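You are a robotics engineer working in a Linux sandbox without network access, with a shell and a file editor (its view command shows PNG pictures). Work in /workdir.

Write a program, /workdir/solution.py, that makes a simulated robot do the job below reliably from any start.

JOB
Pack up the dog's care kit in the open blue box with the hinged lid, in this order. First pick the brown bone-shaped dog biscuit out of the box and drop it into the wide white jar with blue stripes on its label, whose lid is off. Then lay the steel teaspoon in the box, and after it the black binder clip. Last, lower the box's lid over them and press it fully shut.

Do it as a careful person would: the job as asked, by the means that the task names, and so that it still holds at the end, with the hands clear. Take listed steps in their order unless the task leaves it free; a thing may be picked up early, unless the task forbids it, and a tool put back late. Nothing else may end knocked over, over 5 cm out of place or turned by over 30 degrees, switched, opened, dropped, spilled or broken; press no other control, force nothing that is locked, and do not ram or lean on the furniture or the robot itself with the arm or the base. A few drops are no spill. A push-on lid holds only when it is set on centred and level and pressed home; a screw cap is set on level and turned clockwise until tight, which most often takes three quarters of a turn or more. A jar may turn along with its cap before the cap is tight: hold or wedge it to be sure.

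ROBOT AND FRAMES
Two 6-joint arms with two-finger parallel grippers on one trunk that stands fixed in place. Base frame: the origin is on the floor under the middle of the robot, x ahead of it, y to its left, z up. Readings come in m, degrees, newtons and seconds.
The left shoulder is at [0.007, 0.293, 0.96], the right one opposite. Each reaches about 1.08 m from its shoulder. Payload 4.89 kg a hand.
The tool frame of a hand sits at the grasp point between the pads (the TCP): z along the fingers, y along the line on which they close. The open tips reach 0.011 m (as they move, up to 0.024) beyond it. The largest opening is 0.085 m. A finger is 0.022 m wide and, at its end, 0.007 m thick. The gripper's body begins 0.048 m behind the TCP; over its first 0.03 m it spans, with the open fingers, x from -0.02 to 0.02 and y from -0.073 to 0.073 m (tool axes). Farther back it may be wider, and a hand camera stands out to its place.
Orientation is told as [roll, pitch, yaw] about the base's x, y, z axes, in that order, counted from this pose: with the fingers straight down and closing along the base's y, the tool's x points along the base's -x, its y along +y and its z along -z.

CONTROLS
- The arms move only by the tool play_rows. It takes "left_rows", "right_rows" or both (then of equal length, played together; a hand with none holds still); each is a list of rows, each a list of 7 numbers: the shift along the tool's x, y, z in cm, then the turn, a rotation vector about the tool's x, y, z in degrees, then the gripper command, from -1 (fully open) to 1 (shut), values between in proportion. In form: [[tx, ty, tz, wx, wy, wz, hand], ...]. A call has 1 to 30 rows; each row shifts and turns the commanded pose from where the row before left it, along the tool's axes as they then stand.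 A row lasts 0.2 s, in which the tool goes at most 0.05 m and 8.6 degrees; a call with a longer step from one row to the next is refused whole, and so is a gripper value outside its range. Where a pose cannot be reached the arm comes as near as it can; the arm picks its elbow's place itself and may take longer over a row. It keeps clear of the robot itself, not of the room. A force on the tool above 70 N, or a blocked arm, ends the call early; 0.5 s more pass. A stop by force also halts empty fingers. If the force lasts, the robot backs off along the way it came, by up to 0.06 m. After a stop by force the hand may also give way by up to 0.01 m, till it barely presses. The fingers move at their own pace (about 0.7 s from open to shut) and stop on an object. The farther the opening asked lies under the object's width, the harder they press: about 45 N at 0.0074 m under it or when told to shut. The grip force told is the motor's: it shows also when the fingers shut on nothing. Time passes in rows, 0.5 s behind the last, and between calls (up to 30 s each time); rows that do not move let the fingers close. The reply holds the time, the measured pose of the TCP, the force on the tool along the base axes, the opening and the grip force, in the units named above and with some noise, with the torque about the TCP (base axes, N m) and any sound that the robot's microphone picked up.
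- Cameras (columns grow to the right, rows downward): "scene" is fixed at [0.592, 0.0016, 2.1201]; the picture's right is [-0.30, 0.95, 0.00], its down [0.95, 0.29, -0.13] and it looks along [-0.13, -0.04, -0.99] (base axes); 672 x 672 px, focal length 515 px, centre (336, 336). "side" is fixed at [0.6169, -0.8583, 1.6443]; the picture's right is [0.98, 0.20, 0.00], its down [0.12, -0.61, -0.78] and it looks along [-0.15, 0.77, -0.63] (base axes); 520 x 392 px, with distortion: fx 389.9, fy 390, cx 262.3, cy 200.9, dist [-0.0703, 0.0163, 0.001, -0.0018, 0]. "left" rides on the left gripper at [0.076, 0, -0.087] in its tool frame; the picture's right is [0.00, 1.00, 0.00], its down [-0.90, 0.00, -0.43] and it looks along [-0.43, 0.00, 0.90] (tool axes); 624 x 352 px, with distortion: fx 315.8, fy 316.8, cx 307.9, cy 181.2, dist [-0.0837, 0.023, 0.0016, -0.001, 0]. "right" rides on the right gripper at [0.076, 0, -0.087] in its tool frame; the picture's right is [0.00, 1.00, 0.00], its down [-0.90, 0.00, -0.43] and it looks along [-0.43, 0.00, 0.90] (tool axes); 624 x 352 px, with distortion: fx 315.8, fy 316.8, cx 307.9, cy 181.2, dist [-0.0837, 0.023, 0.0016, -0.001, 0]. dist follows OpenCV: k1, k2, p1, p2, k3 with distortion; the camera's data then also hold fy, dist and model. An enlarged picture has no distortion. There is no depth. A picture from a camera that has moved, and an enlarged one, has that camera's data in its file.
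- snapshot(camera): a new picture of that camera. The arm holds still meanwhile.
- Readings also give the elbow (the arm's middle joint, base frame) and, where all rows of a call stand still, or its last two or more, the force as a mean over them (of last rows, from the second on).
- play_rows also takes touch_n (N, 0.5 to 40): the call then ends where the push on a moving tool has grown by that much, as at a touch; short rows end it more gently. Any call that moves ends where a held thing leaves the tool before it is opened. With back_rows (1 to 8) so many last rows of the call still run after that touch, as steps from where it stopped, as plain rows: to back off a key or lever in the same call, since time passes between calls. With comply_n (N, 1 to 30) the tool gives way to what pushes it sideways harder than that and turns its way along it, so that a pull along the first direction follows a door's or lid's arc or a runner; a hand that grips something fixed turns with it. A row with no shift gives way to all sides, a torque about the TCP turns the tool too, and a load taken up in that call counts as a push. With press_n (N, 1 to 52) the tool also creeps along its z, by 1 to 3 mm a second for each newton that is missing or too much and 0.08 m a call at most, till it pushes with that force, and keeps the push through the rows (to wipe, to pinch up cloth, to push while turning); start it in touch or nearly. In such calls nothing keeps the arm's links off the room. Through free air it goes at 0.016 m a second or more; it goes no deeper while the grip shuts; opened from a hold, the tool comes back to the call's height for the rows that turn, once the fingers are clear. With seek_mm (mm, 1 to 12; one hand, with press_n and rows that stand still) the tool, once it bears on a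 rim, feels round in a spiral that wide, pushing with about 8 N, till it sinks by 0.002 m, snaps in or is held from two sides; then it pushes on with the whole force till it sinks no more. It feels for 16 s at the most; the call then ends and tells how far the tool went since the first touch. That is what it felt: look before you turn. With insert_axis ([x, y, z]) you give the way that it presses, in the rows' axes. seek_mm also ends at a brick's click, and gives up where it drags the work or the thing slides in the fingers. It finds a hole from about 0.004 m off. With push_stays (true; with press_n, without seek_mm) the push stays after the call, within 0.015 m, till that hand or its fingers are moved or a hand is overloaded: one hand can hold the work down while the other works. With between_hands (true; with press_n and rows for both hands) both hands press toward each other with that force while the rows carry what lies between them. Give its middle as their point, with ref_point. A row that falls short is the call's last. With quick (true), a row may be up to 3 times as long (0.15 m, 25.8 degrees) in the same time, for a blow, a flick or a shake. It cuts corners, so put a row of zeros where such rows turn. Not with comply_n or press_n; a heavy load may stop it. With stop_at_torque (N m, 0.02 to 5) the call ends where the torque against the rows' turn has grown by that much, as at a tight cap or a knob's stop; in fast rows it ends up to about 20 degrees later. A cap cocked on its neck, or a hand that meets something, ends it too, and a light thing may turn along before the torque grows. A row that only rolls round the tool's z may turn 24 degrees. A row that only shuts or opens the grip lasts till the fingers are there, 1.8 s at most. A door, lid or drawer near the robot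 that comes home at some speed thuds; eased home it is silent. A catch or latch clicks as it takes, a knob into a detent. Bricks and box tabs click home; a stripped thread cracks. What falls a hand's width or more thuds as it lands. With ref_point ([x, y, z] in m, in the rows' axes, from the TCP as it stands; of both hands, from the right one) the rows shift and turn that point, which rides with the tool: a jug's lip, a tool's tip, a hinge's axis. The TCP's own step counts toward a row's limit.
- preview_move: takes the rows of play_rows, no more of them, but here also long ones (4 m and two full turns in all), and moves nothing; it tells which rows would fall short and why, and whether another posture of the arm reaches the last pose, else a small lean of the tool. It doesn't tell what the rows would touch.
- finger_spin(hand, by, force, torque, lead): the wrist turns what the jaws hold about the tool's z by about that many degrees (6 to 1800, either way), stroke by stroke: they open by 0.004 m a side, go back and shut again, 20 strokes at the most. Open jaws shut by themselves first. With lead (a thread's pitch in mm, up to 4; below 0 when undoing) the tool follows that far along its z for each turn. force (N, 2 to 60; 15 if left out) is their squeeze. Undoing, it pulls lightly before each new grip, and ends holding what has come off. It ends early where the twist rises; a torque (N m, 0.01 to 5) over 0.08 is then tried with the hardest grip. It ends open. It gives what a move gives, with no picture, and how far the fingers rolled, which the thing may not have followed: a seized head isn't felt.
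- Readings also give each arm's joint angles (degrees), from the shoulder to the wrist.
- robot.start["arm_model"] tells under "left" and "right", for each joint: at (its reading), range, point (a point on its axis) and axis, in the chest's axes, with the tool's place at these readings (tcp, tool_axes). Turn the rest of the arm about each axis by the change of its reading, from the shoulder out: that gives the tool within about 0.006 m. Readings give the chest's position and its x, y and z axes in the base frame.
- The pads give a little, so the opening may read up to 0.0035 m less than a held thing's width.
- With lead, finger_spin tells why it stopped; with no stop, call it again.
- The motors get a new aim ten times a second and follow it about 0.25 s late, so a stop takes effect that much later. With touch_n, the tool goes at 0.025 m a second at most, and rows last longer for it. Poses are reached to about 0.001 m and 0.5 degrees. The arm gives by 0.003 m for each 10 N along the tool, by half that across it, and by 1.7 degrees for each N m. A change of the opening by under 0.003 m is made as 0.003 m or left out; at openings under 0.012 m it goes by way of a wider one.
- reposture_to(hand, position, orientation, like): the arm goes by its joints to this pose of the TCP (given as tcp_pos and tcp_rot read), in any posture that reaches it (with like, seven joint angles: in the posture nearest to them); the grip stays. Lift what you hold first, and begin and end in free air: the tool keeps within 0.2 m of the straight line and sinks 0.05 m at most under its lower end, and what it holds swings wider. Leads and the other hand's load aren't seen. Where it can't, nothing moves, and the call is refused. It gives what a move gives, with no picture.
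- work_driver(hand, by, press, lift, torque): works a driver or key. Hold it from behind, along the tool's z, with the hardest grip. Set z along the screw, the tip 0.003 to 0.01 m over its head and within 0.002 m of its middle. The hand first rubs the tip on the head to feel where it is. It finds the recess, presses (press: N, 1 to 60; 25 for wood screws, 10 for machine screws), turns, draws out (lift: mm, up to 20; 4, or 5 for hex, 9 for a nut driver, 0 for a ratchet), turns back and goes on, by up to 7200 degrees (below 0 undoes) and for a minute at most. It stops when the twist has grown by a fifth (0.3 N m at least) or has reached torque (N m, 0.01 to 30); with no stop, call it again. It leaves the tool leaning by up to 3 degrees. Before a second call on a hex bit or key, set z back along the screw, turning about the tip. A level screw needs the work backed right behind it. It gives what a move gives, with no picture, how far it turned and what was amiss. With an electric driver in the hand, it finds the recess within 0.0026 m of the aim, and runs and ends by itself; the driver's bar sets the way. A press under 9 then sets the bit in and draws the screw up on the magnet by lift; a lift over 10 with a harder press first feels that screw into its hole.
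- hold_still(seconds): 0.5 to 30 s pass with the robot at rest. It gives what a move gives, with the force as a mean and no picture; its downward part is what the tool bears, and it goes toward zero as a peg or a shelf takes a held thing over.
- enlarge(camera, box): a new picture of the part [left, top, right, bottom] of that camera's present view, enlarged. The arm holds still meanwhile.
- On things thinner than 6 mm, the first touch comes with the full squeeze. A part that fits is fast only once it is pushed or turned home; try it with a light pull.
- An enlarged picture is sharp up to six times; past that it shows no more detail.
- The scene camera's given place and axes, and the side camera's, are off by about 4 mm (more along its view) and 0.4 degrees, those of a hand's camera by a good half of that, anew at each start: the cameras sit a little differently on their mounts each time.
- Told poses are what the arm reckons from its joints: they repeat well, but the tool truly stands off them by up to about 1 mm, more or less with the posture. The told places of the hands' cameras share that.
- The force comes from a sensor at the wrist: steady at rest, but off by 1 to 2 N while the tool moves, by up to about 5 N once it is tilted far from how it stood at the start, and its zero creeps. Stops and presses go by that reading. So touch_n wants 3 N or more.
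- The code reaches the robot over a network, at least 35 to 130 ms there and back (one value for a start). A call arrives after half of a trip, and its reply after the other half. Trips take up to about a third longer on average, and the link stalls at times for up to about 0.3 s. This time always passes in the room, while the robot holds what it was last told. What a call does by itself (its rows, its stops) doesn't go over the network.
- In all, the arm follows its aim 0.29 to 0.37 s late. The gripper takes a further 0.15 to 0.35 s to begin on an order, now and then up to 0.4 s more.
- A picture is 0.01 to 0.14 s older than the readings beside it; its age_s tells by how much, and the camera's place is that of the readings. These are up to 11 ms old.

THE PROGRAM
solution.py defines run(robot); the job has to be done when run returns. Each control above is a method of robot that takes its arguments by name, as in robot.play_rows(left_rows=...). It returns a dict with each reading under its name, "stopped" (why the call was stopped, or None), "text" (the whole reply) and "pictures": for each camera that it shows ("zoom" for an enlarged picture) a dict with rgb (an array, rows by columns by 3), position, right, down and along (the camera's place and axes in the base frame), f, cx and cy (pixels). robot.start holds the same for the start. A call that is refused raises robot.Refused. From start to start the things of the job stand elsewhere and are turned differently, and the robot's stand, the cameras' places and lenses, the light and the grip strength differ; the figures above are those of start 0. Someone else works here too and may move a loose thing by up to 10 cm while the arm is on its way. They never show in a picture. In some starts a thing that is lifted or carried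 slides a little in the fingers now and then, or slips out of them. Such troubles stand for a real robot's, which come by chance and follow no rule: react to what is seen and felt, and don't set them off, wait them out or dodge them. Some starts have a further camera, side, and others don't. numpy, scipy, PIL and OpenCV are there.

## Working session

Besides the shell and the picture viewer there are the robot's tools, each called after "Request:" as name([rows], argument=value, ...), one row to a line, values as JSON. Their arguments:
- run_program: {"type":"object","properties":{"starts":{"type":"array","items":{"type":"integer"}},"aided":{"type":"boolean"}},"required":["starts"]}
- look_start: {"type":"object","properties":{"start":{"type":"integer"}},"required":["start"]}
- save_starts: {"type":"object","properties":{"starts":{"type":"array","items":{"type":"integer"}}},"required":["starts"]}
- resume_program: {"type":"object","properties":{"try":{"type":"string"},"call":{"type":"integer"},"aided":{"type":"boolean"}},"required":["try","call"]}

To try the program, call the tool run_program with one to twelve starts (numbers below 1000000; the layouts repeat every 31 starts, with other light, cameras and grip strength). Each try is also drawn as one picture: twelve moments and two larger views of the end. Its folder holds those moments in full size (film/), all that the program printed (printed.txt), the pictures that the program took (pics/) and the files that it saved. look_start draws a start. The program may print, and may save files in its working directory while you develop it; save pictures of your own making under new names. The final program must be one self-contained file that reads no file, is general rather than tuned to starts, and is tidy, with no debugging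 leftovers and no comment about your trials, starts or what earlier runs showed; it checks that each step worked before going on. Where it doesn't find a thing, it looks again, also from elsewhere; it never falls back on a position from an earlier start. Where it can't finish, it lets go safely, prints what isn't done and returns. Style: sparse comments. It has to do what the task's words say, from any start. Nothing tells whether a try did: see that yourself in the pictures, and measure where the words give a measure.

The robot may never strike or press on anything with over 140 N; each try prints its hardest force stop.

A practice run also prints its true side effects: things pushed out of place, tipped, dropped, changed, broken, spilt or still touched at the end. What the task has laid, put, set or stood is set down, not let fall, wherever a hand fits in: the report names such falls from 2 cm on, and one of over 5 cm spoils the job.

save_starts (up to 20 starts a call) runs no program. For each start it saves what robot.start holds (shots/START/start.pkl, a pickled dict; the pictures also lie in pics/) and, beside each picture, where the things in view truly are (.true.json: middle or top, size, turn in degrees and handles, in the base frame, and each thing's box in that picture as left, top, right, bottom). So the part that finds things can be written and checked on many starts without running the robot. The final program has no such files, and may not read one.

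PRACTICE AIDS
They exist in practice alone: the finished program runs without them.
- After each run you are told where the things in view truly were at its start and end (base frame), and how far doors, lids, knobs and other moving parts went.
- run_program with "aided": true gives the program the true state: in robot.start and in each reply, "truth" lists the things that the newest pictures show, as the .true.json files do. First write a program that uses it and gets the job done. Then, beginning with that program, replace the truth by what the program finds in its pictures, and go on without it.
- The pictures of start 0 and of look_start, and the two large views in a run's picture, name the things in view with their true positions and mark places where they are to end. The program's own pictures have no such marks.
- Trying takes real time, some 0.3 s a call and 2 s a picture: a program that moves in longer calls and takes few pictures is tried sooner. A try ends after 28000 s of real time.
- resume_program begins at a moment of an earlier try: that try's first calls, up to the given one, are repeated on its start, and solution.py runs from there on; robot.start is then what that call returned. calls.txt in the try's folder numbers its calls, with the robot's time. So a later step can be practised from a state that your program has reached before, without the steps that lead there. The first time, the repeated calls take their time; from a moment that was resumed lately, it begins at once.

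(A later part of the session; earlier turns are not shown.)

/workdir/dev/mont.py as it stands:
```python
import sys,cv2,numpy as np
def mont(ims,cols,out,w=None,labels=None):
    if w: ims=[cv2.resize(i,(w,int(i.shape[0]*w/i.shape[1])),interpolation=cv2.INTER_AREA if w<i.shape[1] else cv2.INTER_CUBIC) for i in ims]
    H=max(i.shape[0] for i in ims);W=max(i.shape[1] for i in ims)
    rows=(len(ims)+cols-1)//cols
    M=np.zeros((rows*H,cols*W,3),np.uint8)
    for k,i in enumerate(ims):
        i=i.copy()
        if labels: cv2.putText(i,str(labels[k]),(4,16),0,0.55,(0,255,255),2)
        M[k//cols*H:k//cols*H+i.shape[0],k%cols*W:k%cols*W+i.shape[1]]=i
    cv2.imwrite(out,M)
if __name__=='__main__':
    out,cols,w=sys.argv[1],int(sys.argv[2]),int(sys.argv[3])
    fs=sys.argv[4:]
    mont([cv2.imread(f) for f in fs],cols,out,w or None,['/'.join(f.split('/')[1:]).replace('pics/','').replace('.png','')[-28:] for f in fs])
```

View /tmp/a.png

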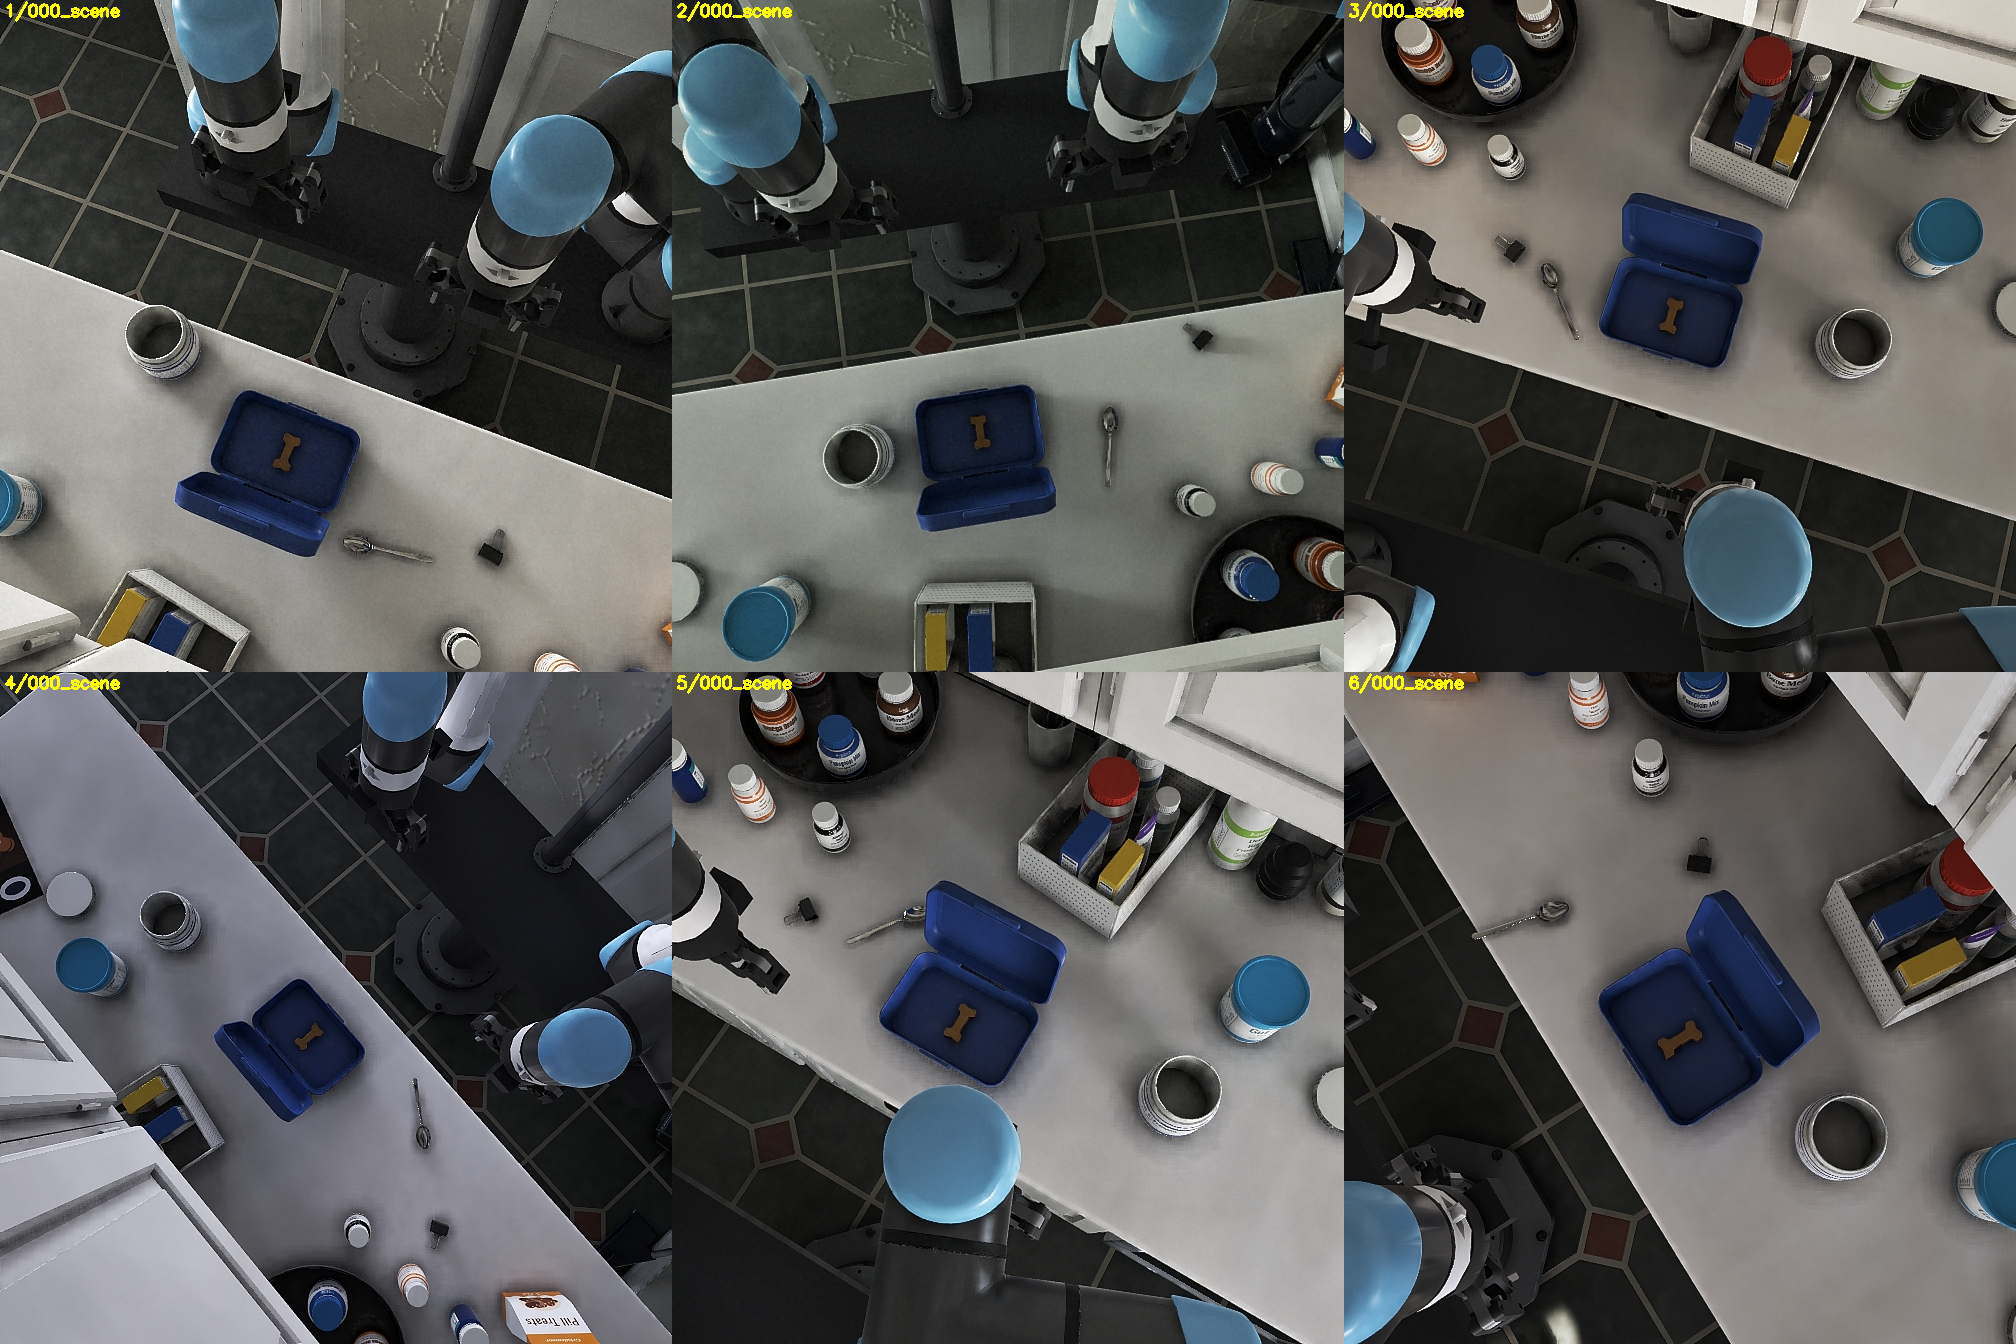

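View /tmp/b.png

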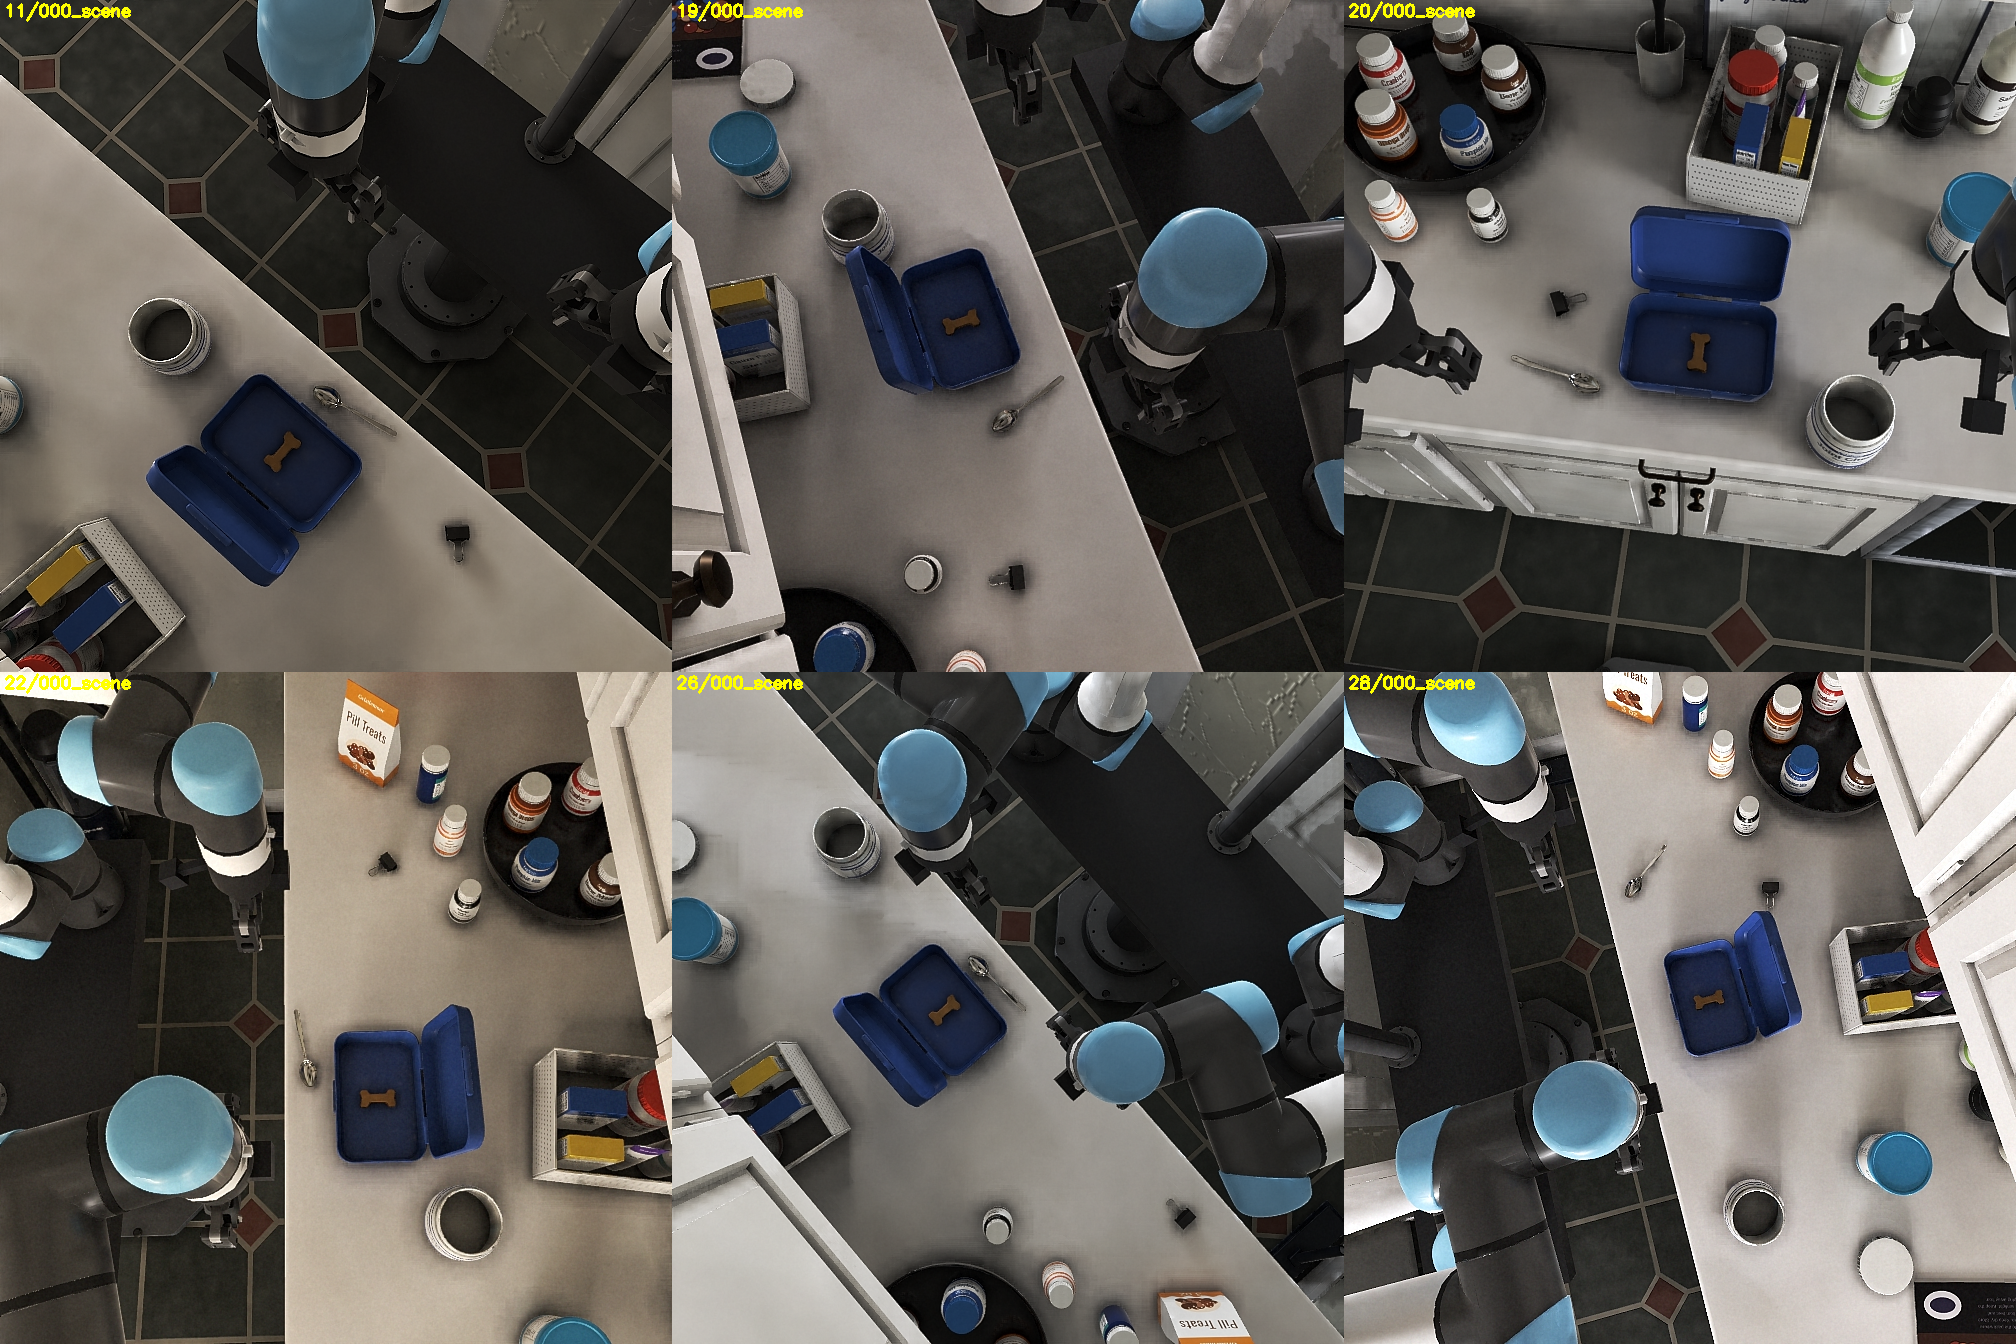

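```bash
cd /workdir; cat > dev/common.py <<'E'
import pickle,json,glob,numpy as np,cv2
def load(i):
    s=pickle.load(open(f'/workdir/shots/{i}/start.pkl','rb'))
    T={}
    for f in glob.glob(f'/workdir/shots/{i}/pics/*.true.json'):
        for t in json.load(open(f))['things']: T[t['name']]=t
    return s,T
def loadpic(f):
    p=json.load(open(f.replace('.png','.json')))
    p={k:(np.array(v) if isinstance(v,list) else v) for k,v in p.items()}
    p['rgb']=cv2.imread(f)[...,::-1].copy()
    return p
def project(p,P):
    d=np.asarray(P,float)-p['position']
    z=d@p['along'];x=d@p['right']/z;y=d@p['down']/z
    if 'dist' in p:
        k1,k2,p1,p2,k3=p['dist'];r=x*x+y*y;s=1+r*(k1+r*(k2+r*k3))
        x,y=x*s+2*p1*x*y+p2*(r+2*x*x),y*s+p1*(r+2*y*y)+2*p2*x*y
    return np.stack([p['cx']+p['f']*x,p['cy']+p.get('fy',p['f'])*y],-1)
def ortho(p,x0,x1,y0,y1,z,res):
    X,Y=np.meshgrid(np.arange(x1,x0,-res),np.arange(y1,y0,-res),indexing='ij')
    uv=project(p,np.stack([X,Y,np.full_like(X,z)],-1)).astype(np.float32)-0.5
    return cv2.remap(p['rgb'],uv[...,0],uv[...,1],cv2.INTER_CUBIC)
E
cat > dev/o1.py <<'E'
from common import *
from mont import mont
for name,rng in (('a',range(0,16)),('b',range(16,31))):
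    ims=[ortho(load(i)[0]['pictures']['scene'],0.35,0.95,-0.65,0.7,0.915,0.002)[...,::-1] for i in rng]
    mont(ims,3,f'/tmp/{name}.png',labels=list(rng))
E
cd dev; python3 o1.py
```

```text
(no output)
```

View /tmp/a.png

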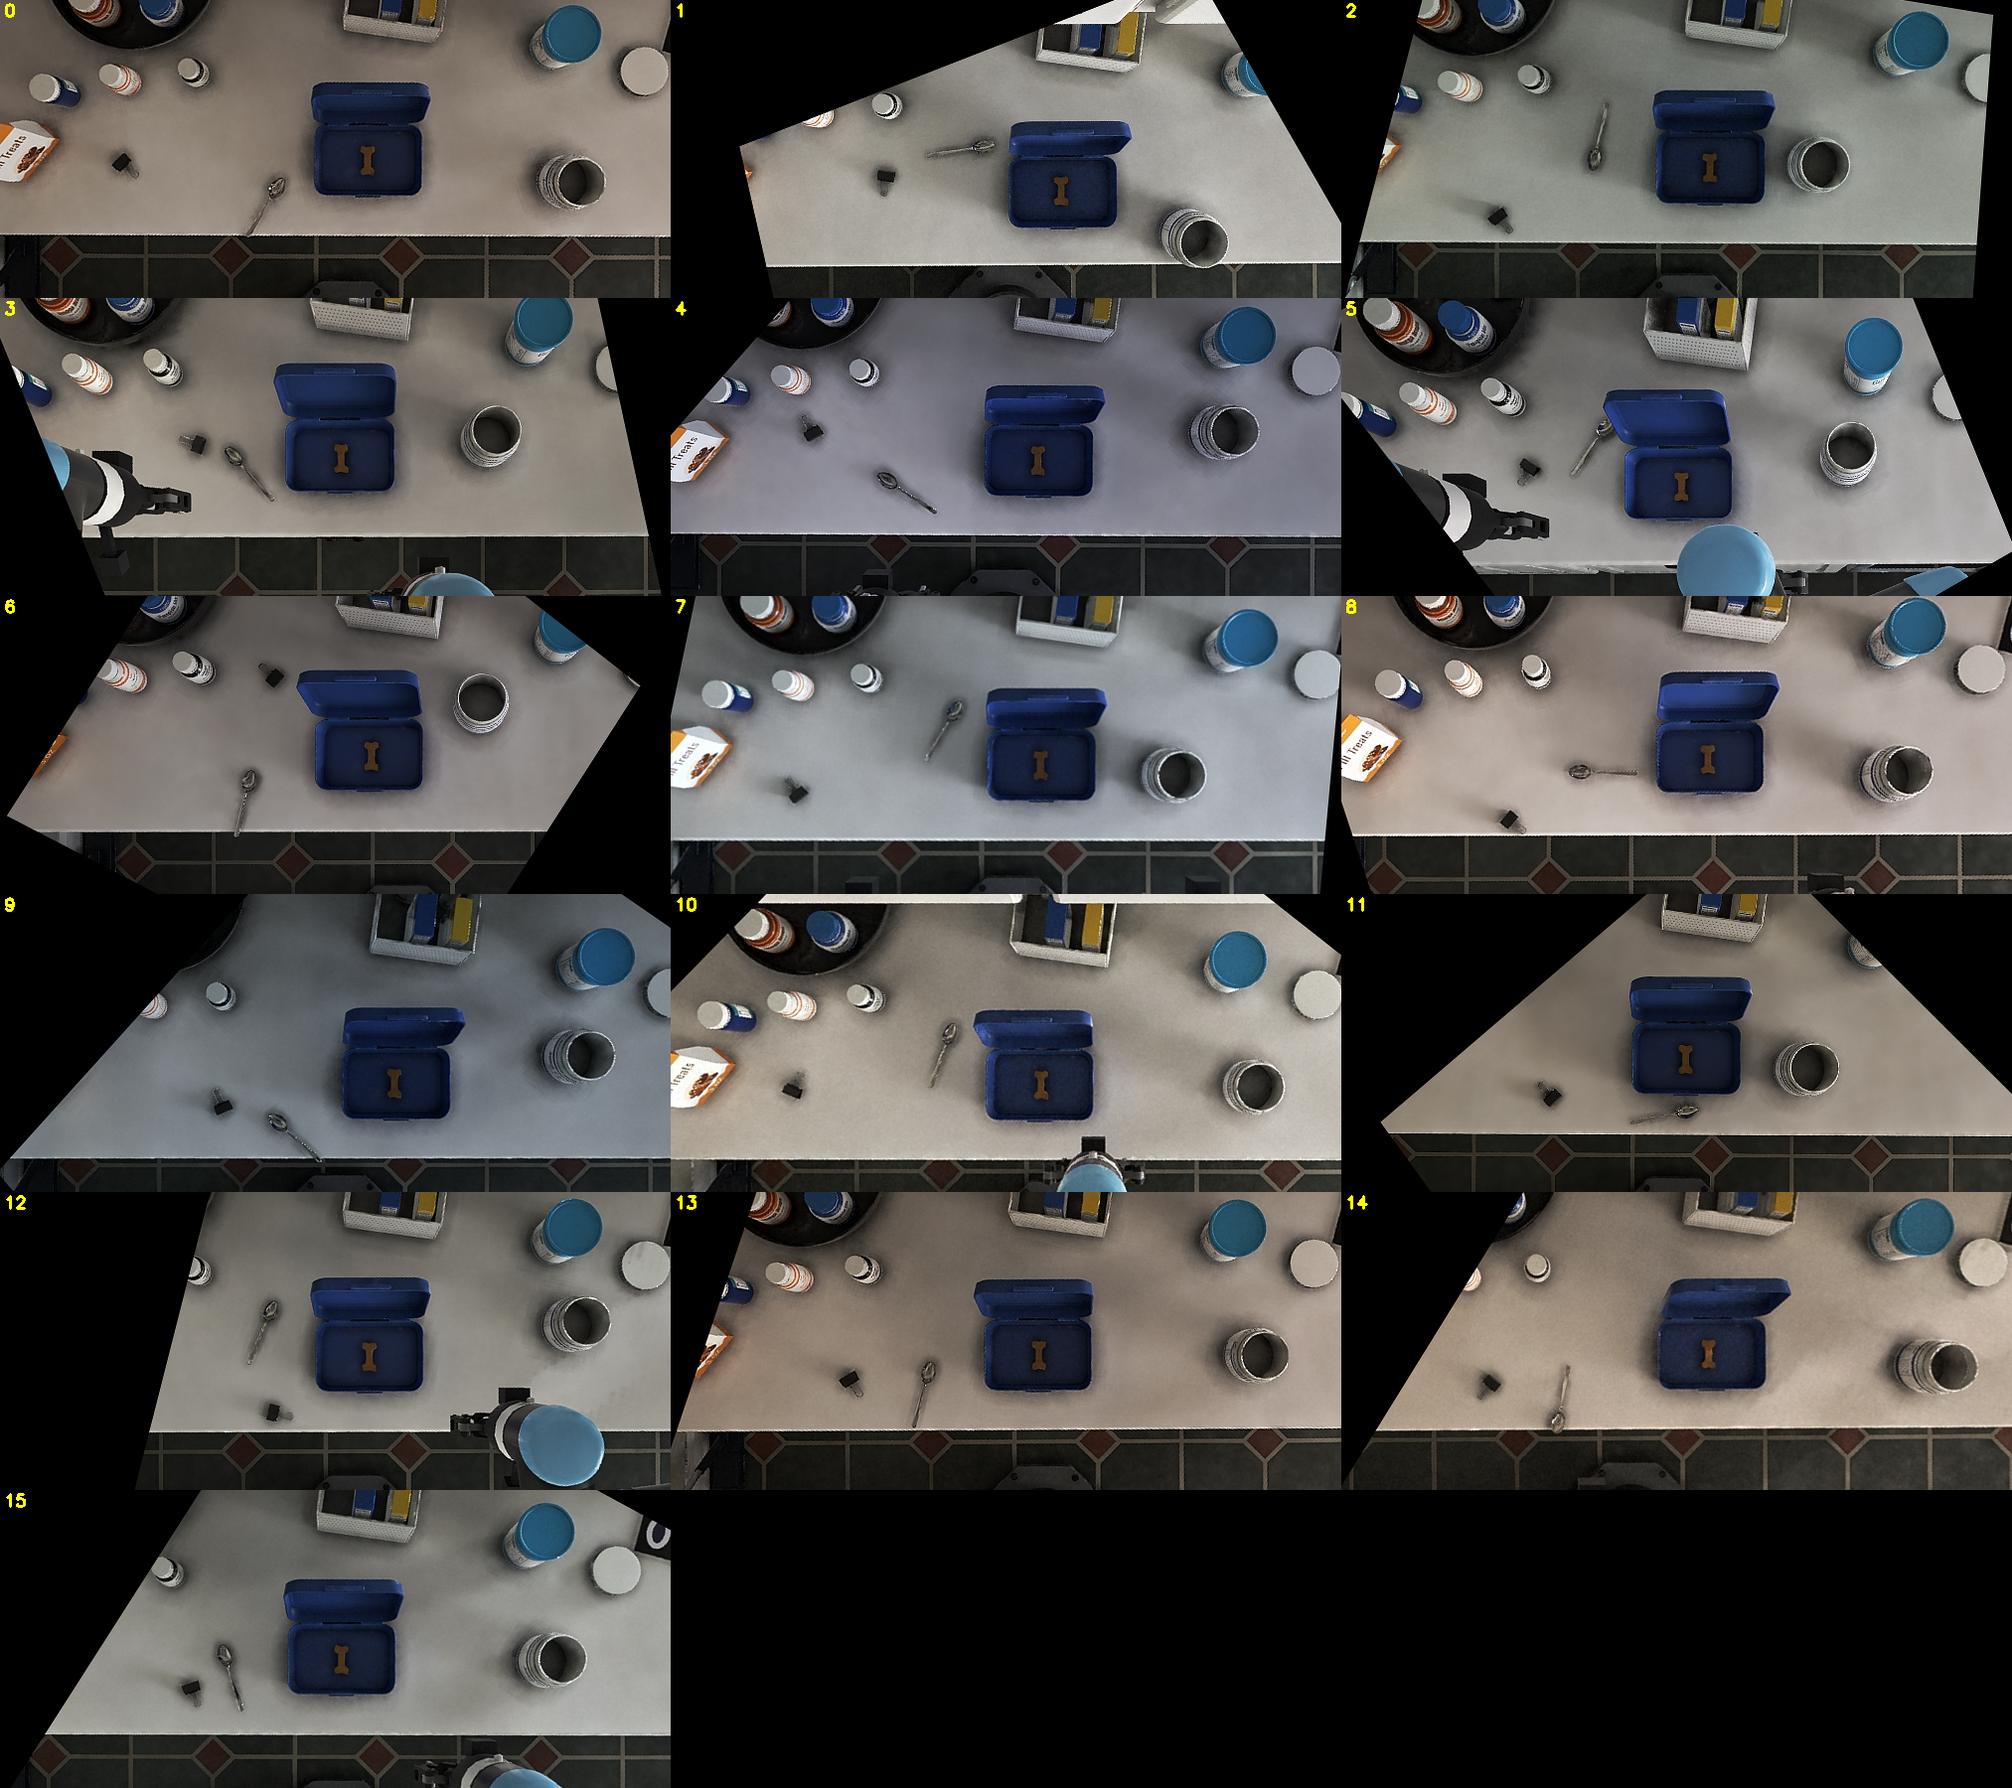

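View /tmp/b.png

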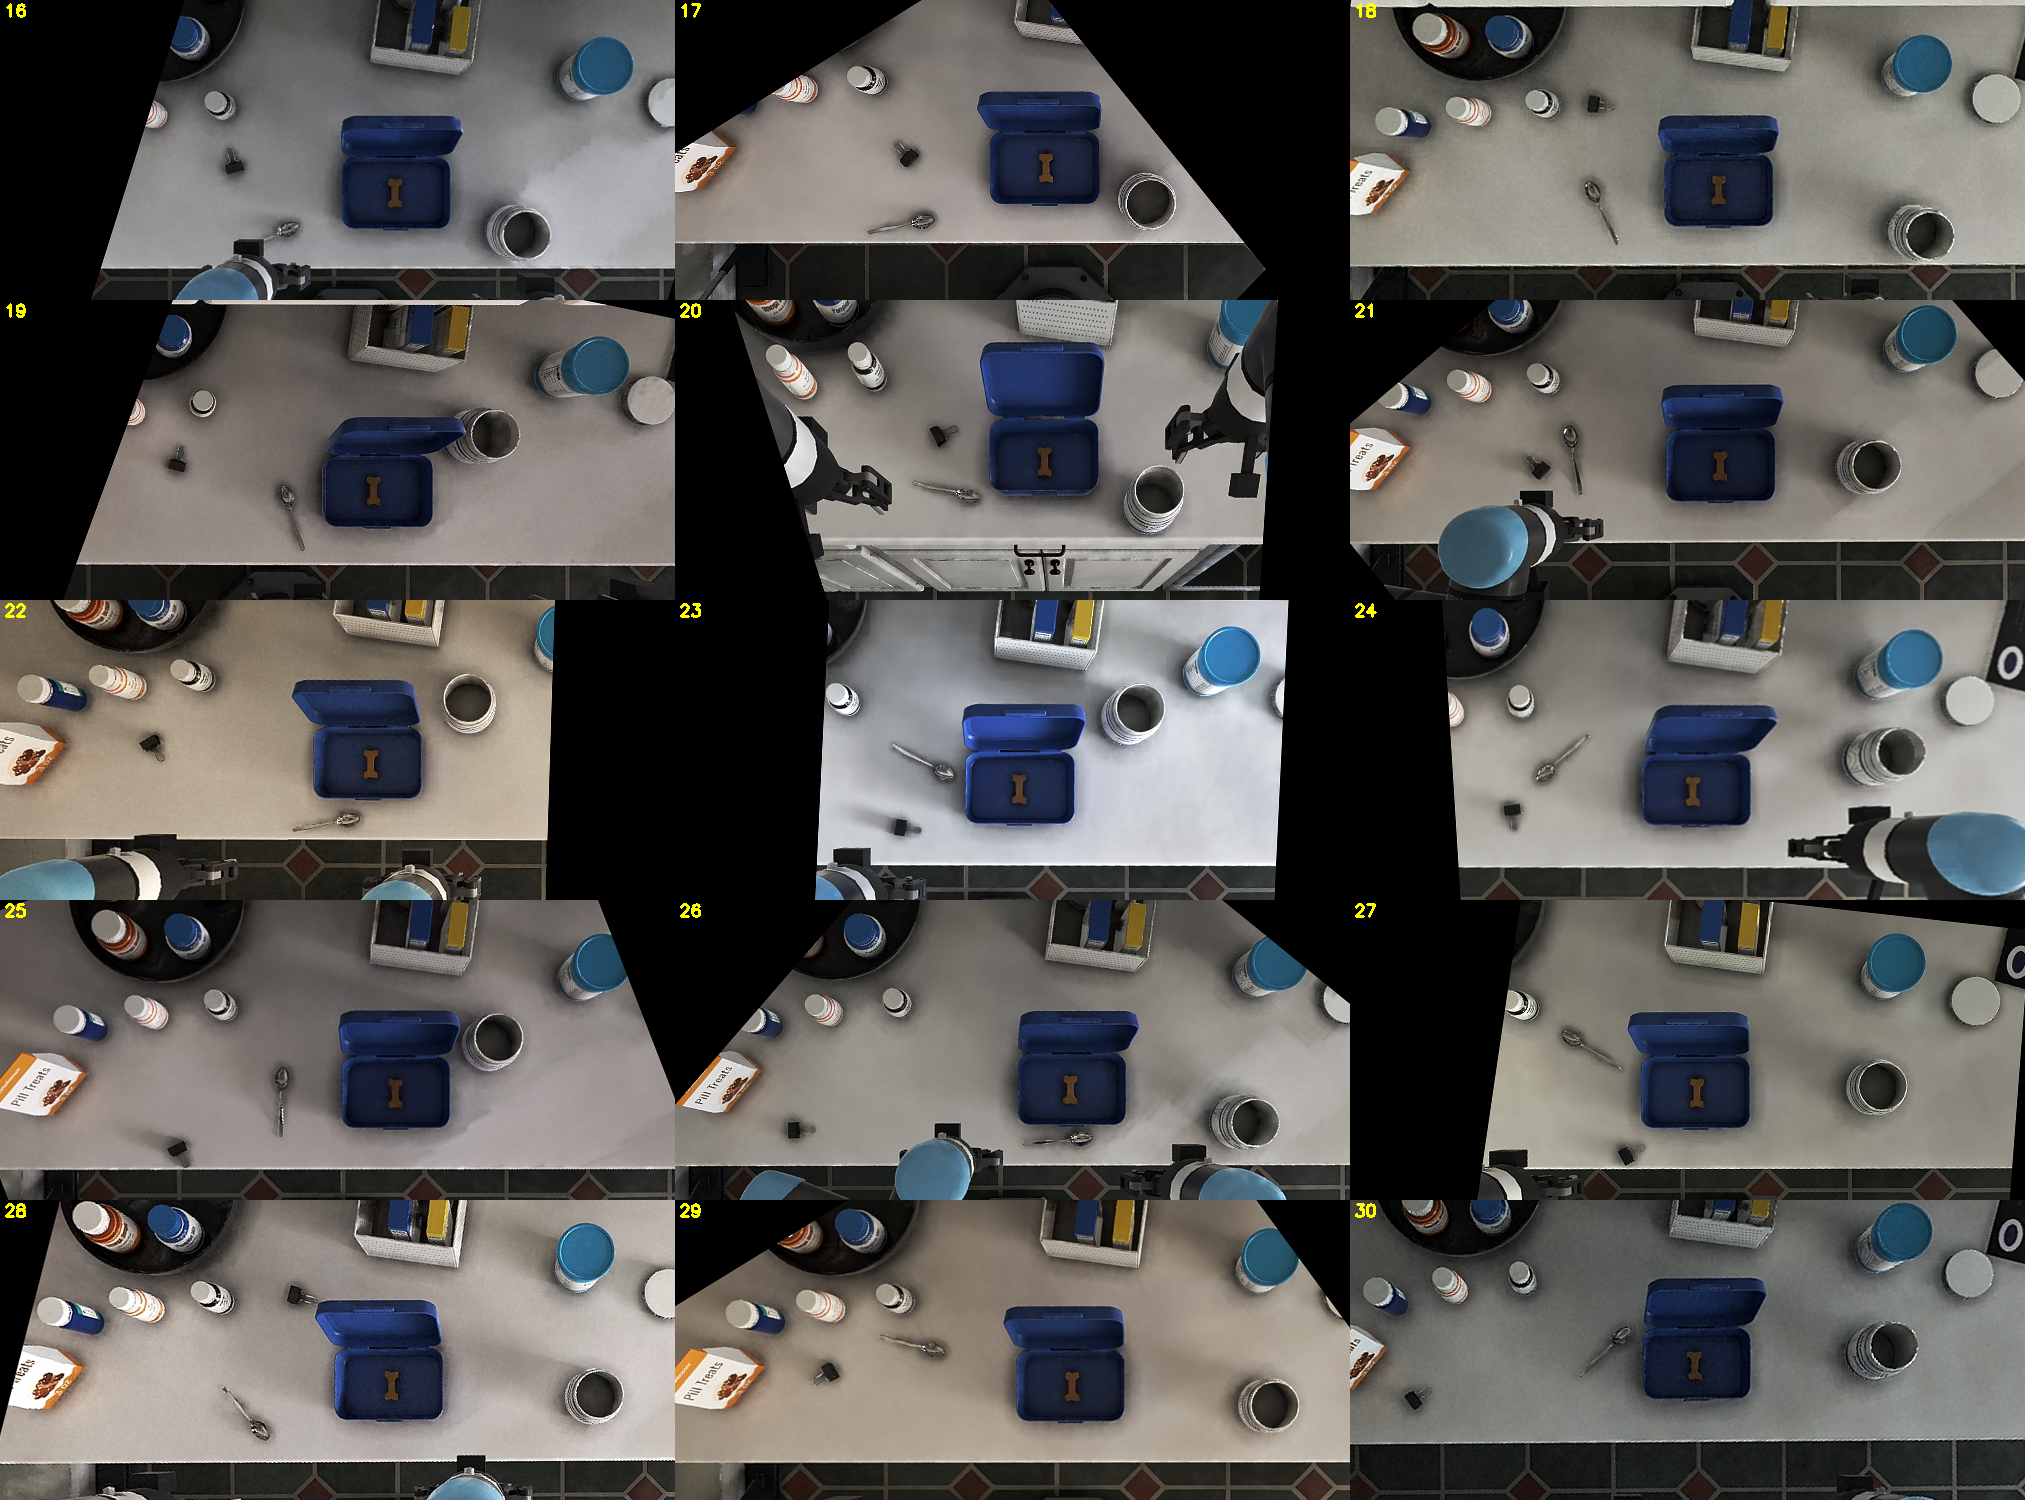

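```bash
cd /workdir; cat > dev/lib0.py <<'E'
import numpy as np, cv2
from scipy.spatial.transform import Rotation as Rot
R0=np.diag([-1.,1.,-1.])
def rot(yaw=0,pitch=0,roll=0): return Rot.from_euler('xyz',[roll,pitch,yaw],degrees=True).as_matrix()@R0
class A:
    def __init__(s,robot,side):
        s.r=robot;s.side=side;s.last=robot.start;s.g=-1
    def pose(s):
        a=s.last[s.side+'_tcp_rot']
        return np.array(s.last[s.side+'_tcp_pos']),rot(a[2],a[1],a[0])
    def rows(s,ways,step=0.04,turn=8,g=None):
        p,R=s.pose();rows=[]
        if g is not None: s.g=g
        for q,Q in ways:
            q=np.array(q,float);Q=R if Q is None else Q
            w=Rot.from_matrix(R.T@Q).as_rotvec()
            n=max(1,int(np.ceil(max(np.linalg.norm(q-p)/step,np.degrees(np.linalg.norm(w))/turn))))
            d=(q-p)/n
            for k in range(n):
                rows.append([*map(float,R.T@d*100),*map(float,np.degrees(w/n)),s.g])
                R=R@Rot.from_rotvec(w/n).as_matrix()
            p=q
        return rows
    def play(s,rows,**kw):
        for i in range(0,len(rows),30):
            s.last=s.r.play_rows(**{s.side+'_rows':rows[i:i+30]},**kw)
            if s.last['stopped']: break
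        L=s.last;h=s.side
        print(h,L['time'],L[h+'_tcp_pos'],L[h+'_tcp_rot'],'F',L[h+'_contact_force'],'T',L[h+'_torque'],'op',L[h+'_opening'],L[h+'_grip_force'],L['stopped'],L.get('sound'),list(L.get('pictures',{})))
        return s.last
    def move(s,p,R=None,step=0.04,g=None,**kw): return s.play(s.rows([(p,R)],step,g=g),**kw)
    def grip(s,w):
        s.g=float(np.clip(1-2*w/0.085,-1,1));return s.play([[0,0,0,0,0,0,s.g]])
def truth(r): return {t['name']:t for t in r['truth']}
E
cat > dev/e1.py <<'E'
def run(robot):
    print(type(robot.start['truth']))
    T=truth(robot.start)
    R=A(robot,'right');L=A(robot,'left')
    b=np.array(T['dog biscuit']['centre'])
    L.move([0.4,0.35,1.3],rot())
    print(L.last['text']); print(L.last.keys())
    r=robot.snapshot(camera='scene'); print(r['text'])
    R.move([b[0]-0.02,b[1],1.15],rot())
    robot.snapshot(camera='right')
    robot.snapshot(camera='side')
    r=robot.enlarge(camera='side',box=[200,60,420,260]); print(r['text']); print({k:v for k,v in r['pictures']['zoom'].items() if k!='rgb'}, r['pictures']['zoom']['rgb'].shape)
    R.grip(0.04)
    R.move([b[0],b[1],1.03],rot())
    robot.snapshot(camera='right')
    robot.enlarge(camera='side',box=[230,100,400,270])
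    R.move([b[0],b[1],0.96],rot())
    robot.snapshot(camera='right')
    R.move([b[0],b[1],0.93],rot(),step=0.002,touch_n=4)
    print(R.last['text'])
    p,_=R.pose()
    R.move(p+[0,0,0.003])
    robot.snapshot(camera='right')
    R.grip(0.010)
    robot.snapshot(camera='right')
    R.move([b[0],b[1],1.12],rot())
    robot.snapshot(camera='right')
    j=np.array(T['chew jar']['centre'])
    R.move([j[0],j[1],1.12],rot())
    robot.snapshot(camera='right')
    robot.enlarge(camera='side',box=[200,200,390,390])
    R.move([j[0],j[1],1.04],rot())
    robot.snapshot(camera='right')
    R.move([j[0],j[1],0.96],rot(),step=0.004,touch_n=4)
    robot.snapshot(camera='right')
    robot.enlarge(camera='side',box=[200,200,390,390])
    p,_=R.pose()
    R.move(p+[0,0,0.008])
    R.grip(0.03)
    print(R.last['text'])
    R.move([j[0],j[1],1.15],rot())
    robot.snapshot(camera='right')
    r=robot.preview_move(right_rows=[[0,0,-5,0,0,170,0],[0,0,0,0,0,100,0],[-80,0,0,0,0,0,0]])
    print(r)
E
cat dev/lib0.py dev/e1.py > solution.py
```

```text
(no output)
```

Request:
run_program(starts=[0], aided=true)

```text
start 0: the program ran to its end; ended at 28 s after 32 calls; force stops 0; side effects: biscuit broken; picture: runs/003_start0/film.png
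truly, at the start (base frame, m): dog biscuit middle [0.62, -0.04, 0.925], turned 0.0 degrees; chew jar middle [0.579, -0.431, 0.966], turned -141.0 degrees; teaspoon middle [0.525, 0.165, 0.922], turned -32.0 degrees; lunch box top [0.62, -0.04, 0.919], turned -90.0 degrees; bag clip middle [0.604, 0.44, 0.923], turned 136.0 degrees; lunch box lid middle [0.732, -0.04, 1.025], turned to 105.0 degrees (shut 0.0, open 105.0)
truly, at the end (base frame, m): dog biscuit middle [118.7, 6.2, -59.994], turned 0.0 degrees; chew jar middle [0.579, -0.431, 0.966], turned -141.0 degrees; teaspoon middle [0.525, 0.165, 0.922], turned -32.0 degrees; lunch box top [0.62, -0.04, 0.919], turned -90.0 degrees; bag clip middle [0.604, 0.44, 0.923], turned 136.0 degrees; lunch box lid middle [0.732, -0.04, 1.025], turned to 105.0 degrees (shut 0.0, open 105.0); powder tub middle [0.85, -0.41, 0.973], turned -30.0 degrees; lid middle [0.8, -0.59, 0.923], turned 0.0 degrees
truly, parts that move: lunch box lid turns from 0 (shut) to 105 (open) degrees: 105 at the start, 105 to 105 on the way, 105 at the end; pill drawer slides from 0 (shut) to 410 (open) mm: 0 at the start, 0 to 0 on the way, 0 at the end
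7, 0.3501, 1.2998]
left_tcp_rot: [0.0, 0.0, 0.0]
left_contact_force: [0.0, -0.1, -0.3]
left_mean force: [-0.05, -0.2, 0.03]
left_torque: [0.0, 0.02, 0.0]
left_opening: 0.0852
left_grip_force: 0.0
left_joint angles: [-11.1, -17.8, 0.0, 81.0, 63.2, 90.0, -11.1]
left_elbow: [-0.0662, 0.3878, 1.3649]
right_tcp_pos: [0.58, -0.4313, 0.9986]
right_tcp_rot: [-0.4, 0.2, 0.0]
right_contact_force: [0.1, 0.1, -0.2]
right_mean force: [0.16, -0.02, -0.11]
right_torque: [-0.01, 0.0, 0.01]
right_opening: 0.0295
right_grip_force: 0.0
right_joint angles: [-16.0, 5.2, 0.0, 106.2, 111.2, 90.4, -16.0]
right_elbow: [0.0991, -0.424, 1.383]
right joints allow a turn about the tool's z of: [190.0, -150.0]
chest position: [0.0, 0.0001, 0.9601]
chest axes: [[1.0, 0.0, 0.0], [0.0, 1.0, 0.0], [0.0, 0.0, 1.0]]
right 28.3 [0.5784, -0.4318, 1.1493] [0.3, -0.1, 0.0] F [0.2, 0.6, 1.2] T [-0.08, 0.01, -0.01] op 0.0295 0.1 None None []
{'stopped': None, 'text': 'right hand would fall short: row 2, 3 (row 2: joint 6 at its end (1 is at the shoulder); short by 0.001 m and 78.0 degrees; no clear posture reaches the last pose from here)', 'right hand would fall short': 'row 2, 3 (row 2: joint 6 at its end (1 is at the shoulder); short by 0.001 m and 78.0 degrees; no clear posture reaches the last pose from here)', 'truth': [{'name': 'dog biscuit', 'centre': [118.7, 6.2, -59.994], 'size': [0.058, 0.028, 0.012], 'yaw': 0.0, 'tilt': 0, 'foot_top_z': [-60.0, -59.988]}, {'name': 'chew jar', 'centre': [0.579, -0.431, 0.966], 'size': [0.104, 0.104, 0.103], 'yaw': -141.0, 'tilt': 0, 'foot_top_z': [0.915, 1.018]}, {'name': 'teaspoon', 'centre': [0.525, 0.165, 0.922], 'size': [0.14, 0.029, 0.014], 'yaw': -32.0, 'tilt': 0, 'foot_top_z': [0.915, 0.929], 'handles': [[0.509, 0.175, 0.922]]}, {'name': 'lunch box', 'top': [0.62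, -0.04, 0.919], 'size': [0.182, 0.11], 'yaw': -90.0}, {'name': 'bag clip', 'centre': [0.604, 0.44, 0.923], 'size': [0.032, 0.053, 0.017], 'yaw': 136.0, 'tilt': 0, 'foot_top_z': [0.915, 0.932]}, {'name': 'lunch box lid', 'centre': [0.732, -0.04, 1.025], 'handles': [[0.734, -0.04, 1.096]], 'moves': 'turns', 'axis': [0.0, 1.0, 0.0], 'pivot': [0.691, -0.04, 0.959], 'now': 105.0, 'shut_open': [0.0, 105.0]}, {'name': 'powder tub', 'centre': [0.85, -0.41, 0.973], 'size': [0.106, 0.106, 0.115], 'yaw': -30.0, 'tilt': 0, 'foot_top_z': [0.915, 1.03]}, {'name': 'lid', 'centre': [0.8, -0.59, 0.923], 'size': [0.097, 0.095, 0.016], 'yaw': 0.0, 'tilt': 0, 'foot_top_z': [0.915, 0.931]}], 'pictures': {}}
```

```bash
cd /workdir; d=runs/003_start0; ls $d $d/pics $d/film; grep -v -E '^(left_|right_|chest)' $d/printed.txt | cut -c1-400; cat $d/calls.txt | cut -c1-200
```

```text
runs/003_start0:
calls.txt
film
film.png
pics
printed.txt
solution.py

runs/003_start0/film:
00_0s.png
01_2s.png
02_2s.png
03_8s.png
04_8s.png
05_13s.png
06_13s.png
07_19s.png
08_19s.png
09_24s.png
10_24s.png
11_28s.png

runs/003_start0/pics:
000_left.json
000_left.png
000_right.json
000_right.png
000_scene.json
000_scene.png
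000_side.json
000_side.png
002_scene.json
002_scene.png
004_right.json
004_right.png
005_side.json
005_side.png
006_zoom.json
006_zoom.png
010_right.json
010_right.png
011_zoom.json
011_zoom.png
013_right.json
013_right.png
017_right.json
017_right.png
019_right.json
019_right.png
021_right.json
021_right.png
024_right.json
024_right.png
025_zoom.json
025_zoom.png
027_right.json
027_right.png
030_right.json
030_right.png
031_zoom.json
031_zoom.png
035_right.json
035_right.png
<class 'list'>
left 2.0 [0.3996, 0.3504, 1.2998] [-0.2, 0.0, 0.0] F [-0.1, -0.4, 0.2] T [0.07, -0.02, -0.02] op 0.0852 0.0 None None []
time: 2.0
left joints allow a turn about the tool's z of: [160.0, -180.0]
dict_keys(['stopped', 'text', 'time', 'left_tcp_pos', 'left_tcp_rot', 'left_contact_force', 'left_torque', 'left_opening', 'left_grip_force', 'left_joint angles', 'left_elbow', 'right_tcp_pos', 'right_tcp_rot', 'right_contact_force', 'right_torque', 'right_opening', 'right_grip_force', 'right_joint angles', 'right_elbow', "left joints allow a turn about the tool's z of", 'chest position', 'chest a
taken
right 4.4 [0.5993, -0.0398, 1.1496] [0.0, 0.2, 0.0] F [0.0, 0.2, 0.5] T [-0.04, -0.01, -0.01] op 0.0852 0.1 None None []
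1.92 times; it has an f, cx and cy of its own
{'position': array([ 0.6169, -0.8583,  1.6443]), 'right': array([0.9808, 0.195 , 0.    ]), 'down': array([ 0.122 , -0.6137, -0.78  ]), 'along': array([-0.1521,  0.765 , -0.6258]), 'f': 748.1, 'cx': 165.2, 'cy': 276.6, 'age_s': 0.032} (392, 520, 3)
right 6.3 [0.5998, -0.0401, 1.1495] [0.0, 0.1, 0.0] F [-0.1, 1.1, 0.7] T [-0.17, -0.02, -0.01] op 0.04 0.0 None None []
right 7.8 [0.6199, -0.0403, 1.0303] [0.0, 0.1, 0.0] F [-0.2, 0.8, 0.6] T [-0.11, -0.01, 0.0] op 0.04 0.2 None None []
right 9.1 [0.6204, -0.0401, 0.9604] [0.0, -0.1, 0.0] F [0.3, 0.2, 0.9] T [-0.03, 0.03, 0.02] op 0.04 0.1 None None []
right 12.1 [0.6207, -0.0399, 0.9412] [0.0, -0.1, 0.0] F [0.3, 1.0, 0.9] T [-0.18, 0.06, 0.0] op 0.04 0.2 stopped in row 12 (right hand): the force on the tool changed by as much as was asked; the commanded pose now lies on the row's line, as far along as the tool got None []
time: 12.1
right joints allow a turn about the tool's z of: [150.0, -190.0]
stopped in row 12 (right hand): the force on the tool changed by as much as was asked; the commanded pose now lies on the row's line, as far along as the tool got
right 13.0 [0.6206, -0.0399, 0.9442] [0.1, -0.2, 0.0] F [0.4, 0.8, -0.2] T [-0.12, 0.05, 0.0] op 0.04 0.1 None None []
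right 14.6 [0.6206, -0.0399, 0.9442] [0.1, -0.2, 0.0] F [0.0, 0.6, -0.1] T [-0.09, -0.01, 0.0] op 0.0096 0.1 None None []
right 16.4 [0.6201, -0.04, 1.1204] [0.0, 0.1, 0.0] F [0.9, -0.1, 0.0] T [0.01, 0.14, 0.01] op 0.0096 0.0 None None []
right 19.2 [0.5787, -0.4306, 1.1207] [0.2, 0.1, 0.0] F [0.0, 1.4, 0.0] T [-0.2, 0.01, 0.01] op 0.0096 0.1 None None []
right 20.7 [0.5792, -0.4312, 1.04] [-0.2, -0.2, 0.0] F [0.1, 0.7, 0.2] T [-0.1, 0.01, 0.0] op 0.0096 0.1 None None []
right 24.4 [0.5799, -0.4311, 0.9902] [-0.2, -0.2, 0.0] F [-0.5, 1.1, 1.6] T [-0.1, -0.04, -0.02] op 0.0096 0.1 stopped in row 16 (right hand): the force on the tool changed by as much as was asked; the commanded pose now lies on the row's line, as far along as the tool got None []
right 25.5 [0.5799, -0.4313, 0.9987] [-0.2, -0.3, 0.0] F [0.1, 0.5, -0.4] T [-0.07, 0.02, 0.0] op 0.0096 0.0 None None []
right 26.8 [0.58, -0.4313, 0.9986] [-0.4, 0.2, 0.0] F [0.1, 0.1, -0.2] T [-0.01, 0.0, 0.01] op 0.0295 0.0 None None []
time: 26.8
right joints allow a turn about the tool's z of: [190.0, -150.0]
right 28.3 [0.5784, -0.4318, 1.1493] [0.3, -0.1, 0.0] F [0.2, 0.6, 1.2] T [-0.08, 0.01, -0.01] op 0.0295 0.1 None None []
{'stopped': None, 'text': 'right hand would fall short: row 2, 3 (row 2: joint 6 at its end (1 is at the shoulder); short by 0.001 m and 78.0 degrees; no clear posture reaches the last pose from here)', 'right hand would fall short': 'row 2, 3 (row 2: joint 6 at its end (1 is at the shoulder); short by 0.001 m and 78.0 degrees; no clear posture reaches the last pose from here)', 'truth': [{'name':
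1 2.0 s play_rows
2 2.0 s snapshot
3 4.4 s play_rows
4 4.4 s snapshot
5 4.5 s snapshot
6 4.6 s enlarge
7 6.3 s play_rows
8 7.8 s play_rows
9 7.9 s snapshot
10 8.0 s enlarge
11 9.1 s play_rows
12 9.1 s snapshot
13 12.1 s play_rows
14 13.0 s play_rows
15 13.1 s snapshot
16 14.6 s play_rows
17 14.7 s snapshot
18 16.4 s play_rows
19 16.5 s snapshot
20 19.2 s play_rows
21 19.3 s snapshot
22 19.3 s enlarge
23 20.7 s play_rows
24 20.7 s snapshot
25 24.4 s play_rows
26 24.5 s snapshot
27 24.6 s enlarge
28 25.5 s play_rows
29 26.8 s play_rows
30 28.3 s play_rows
31 28.4 s snapshot
32 28.5 s preview_move
```

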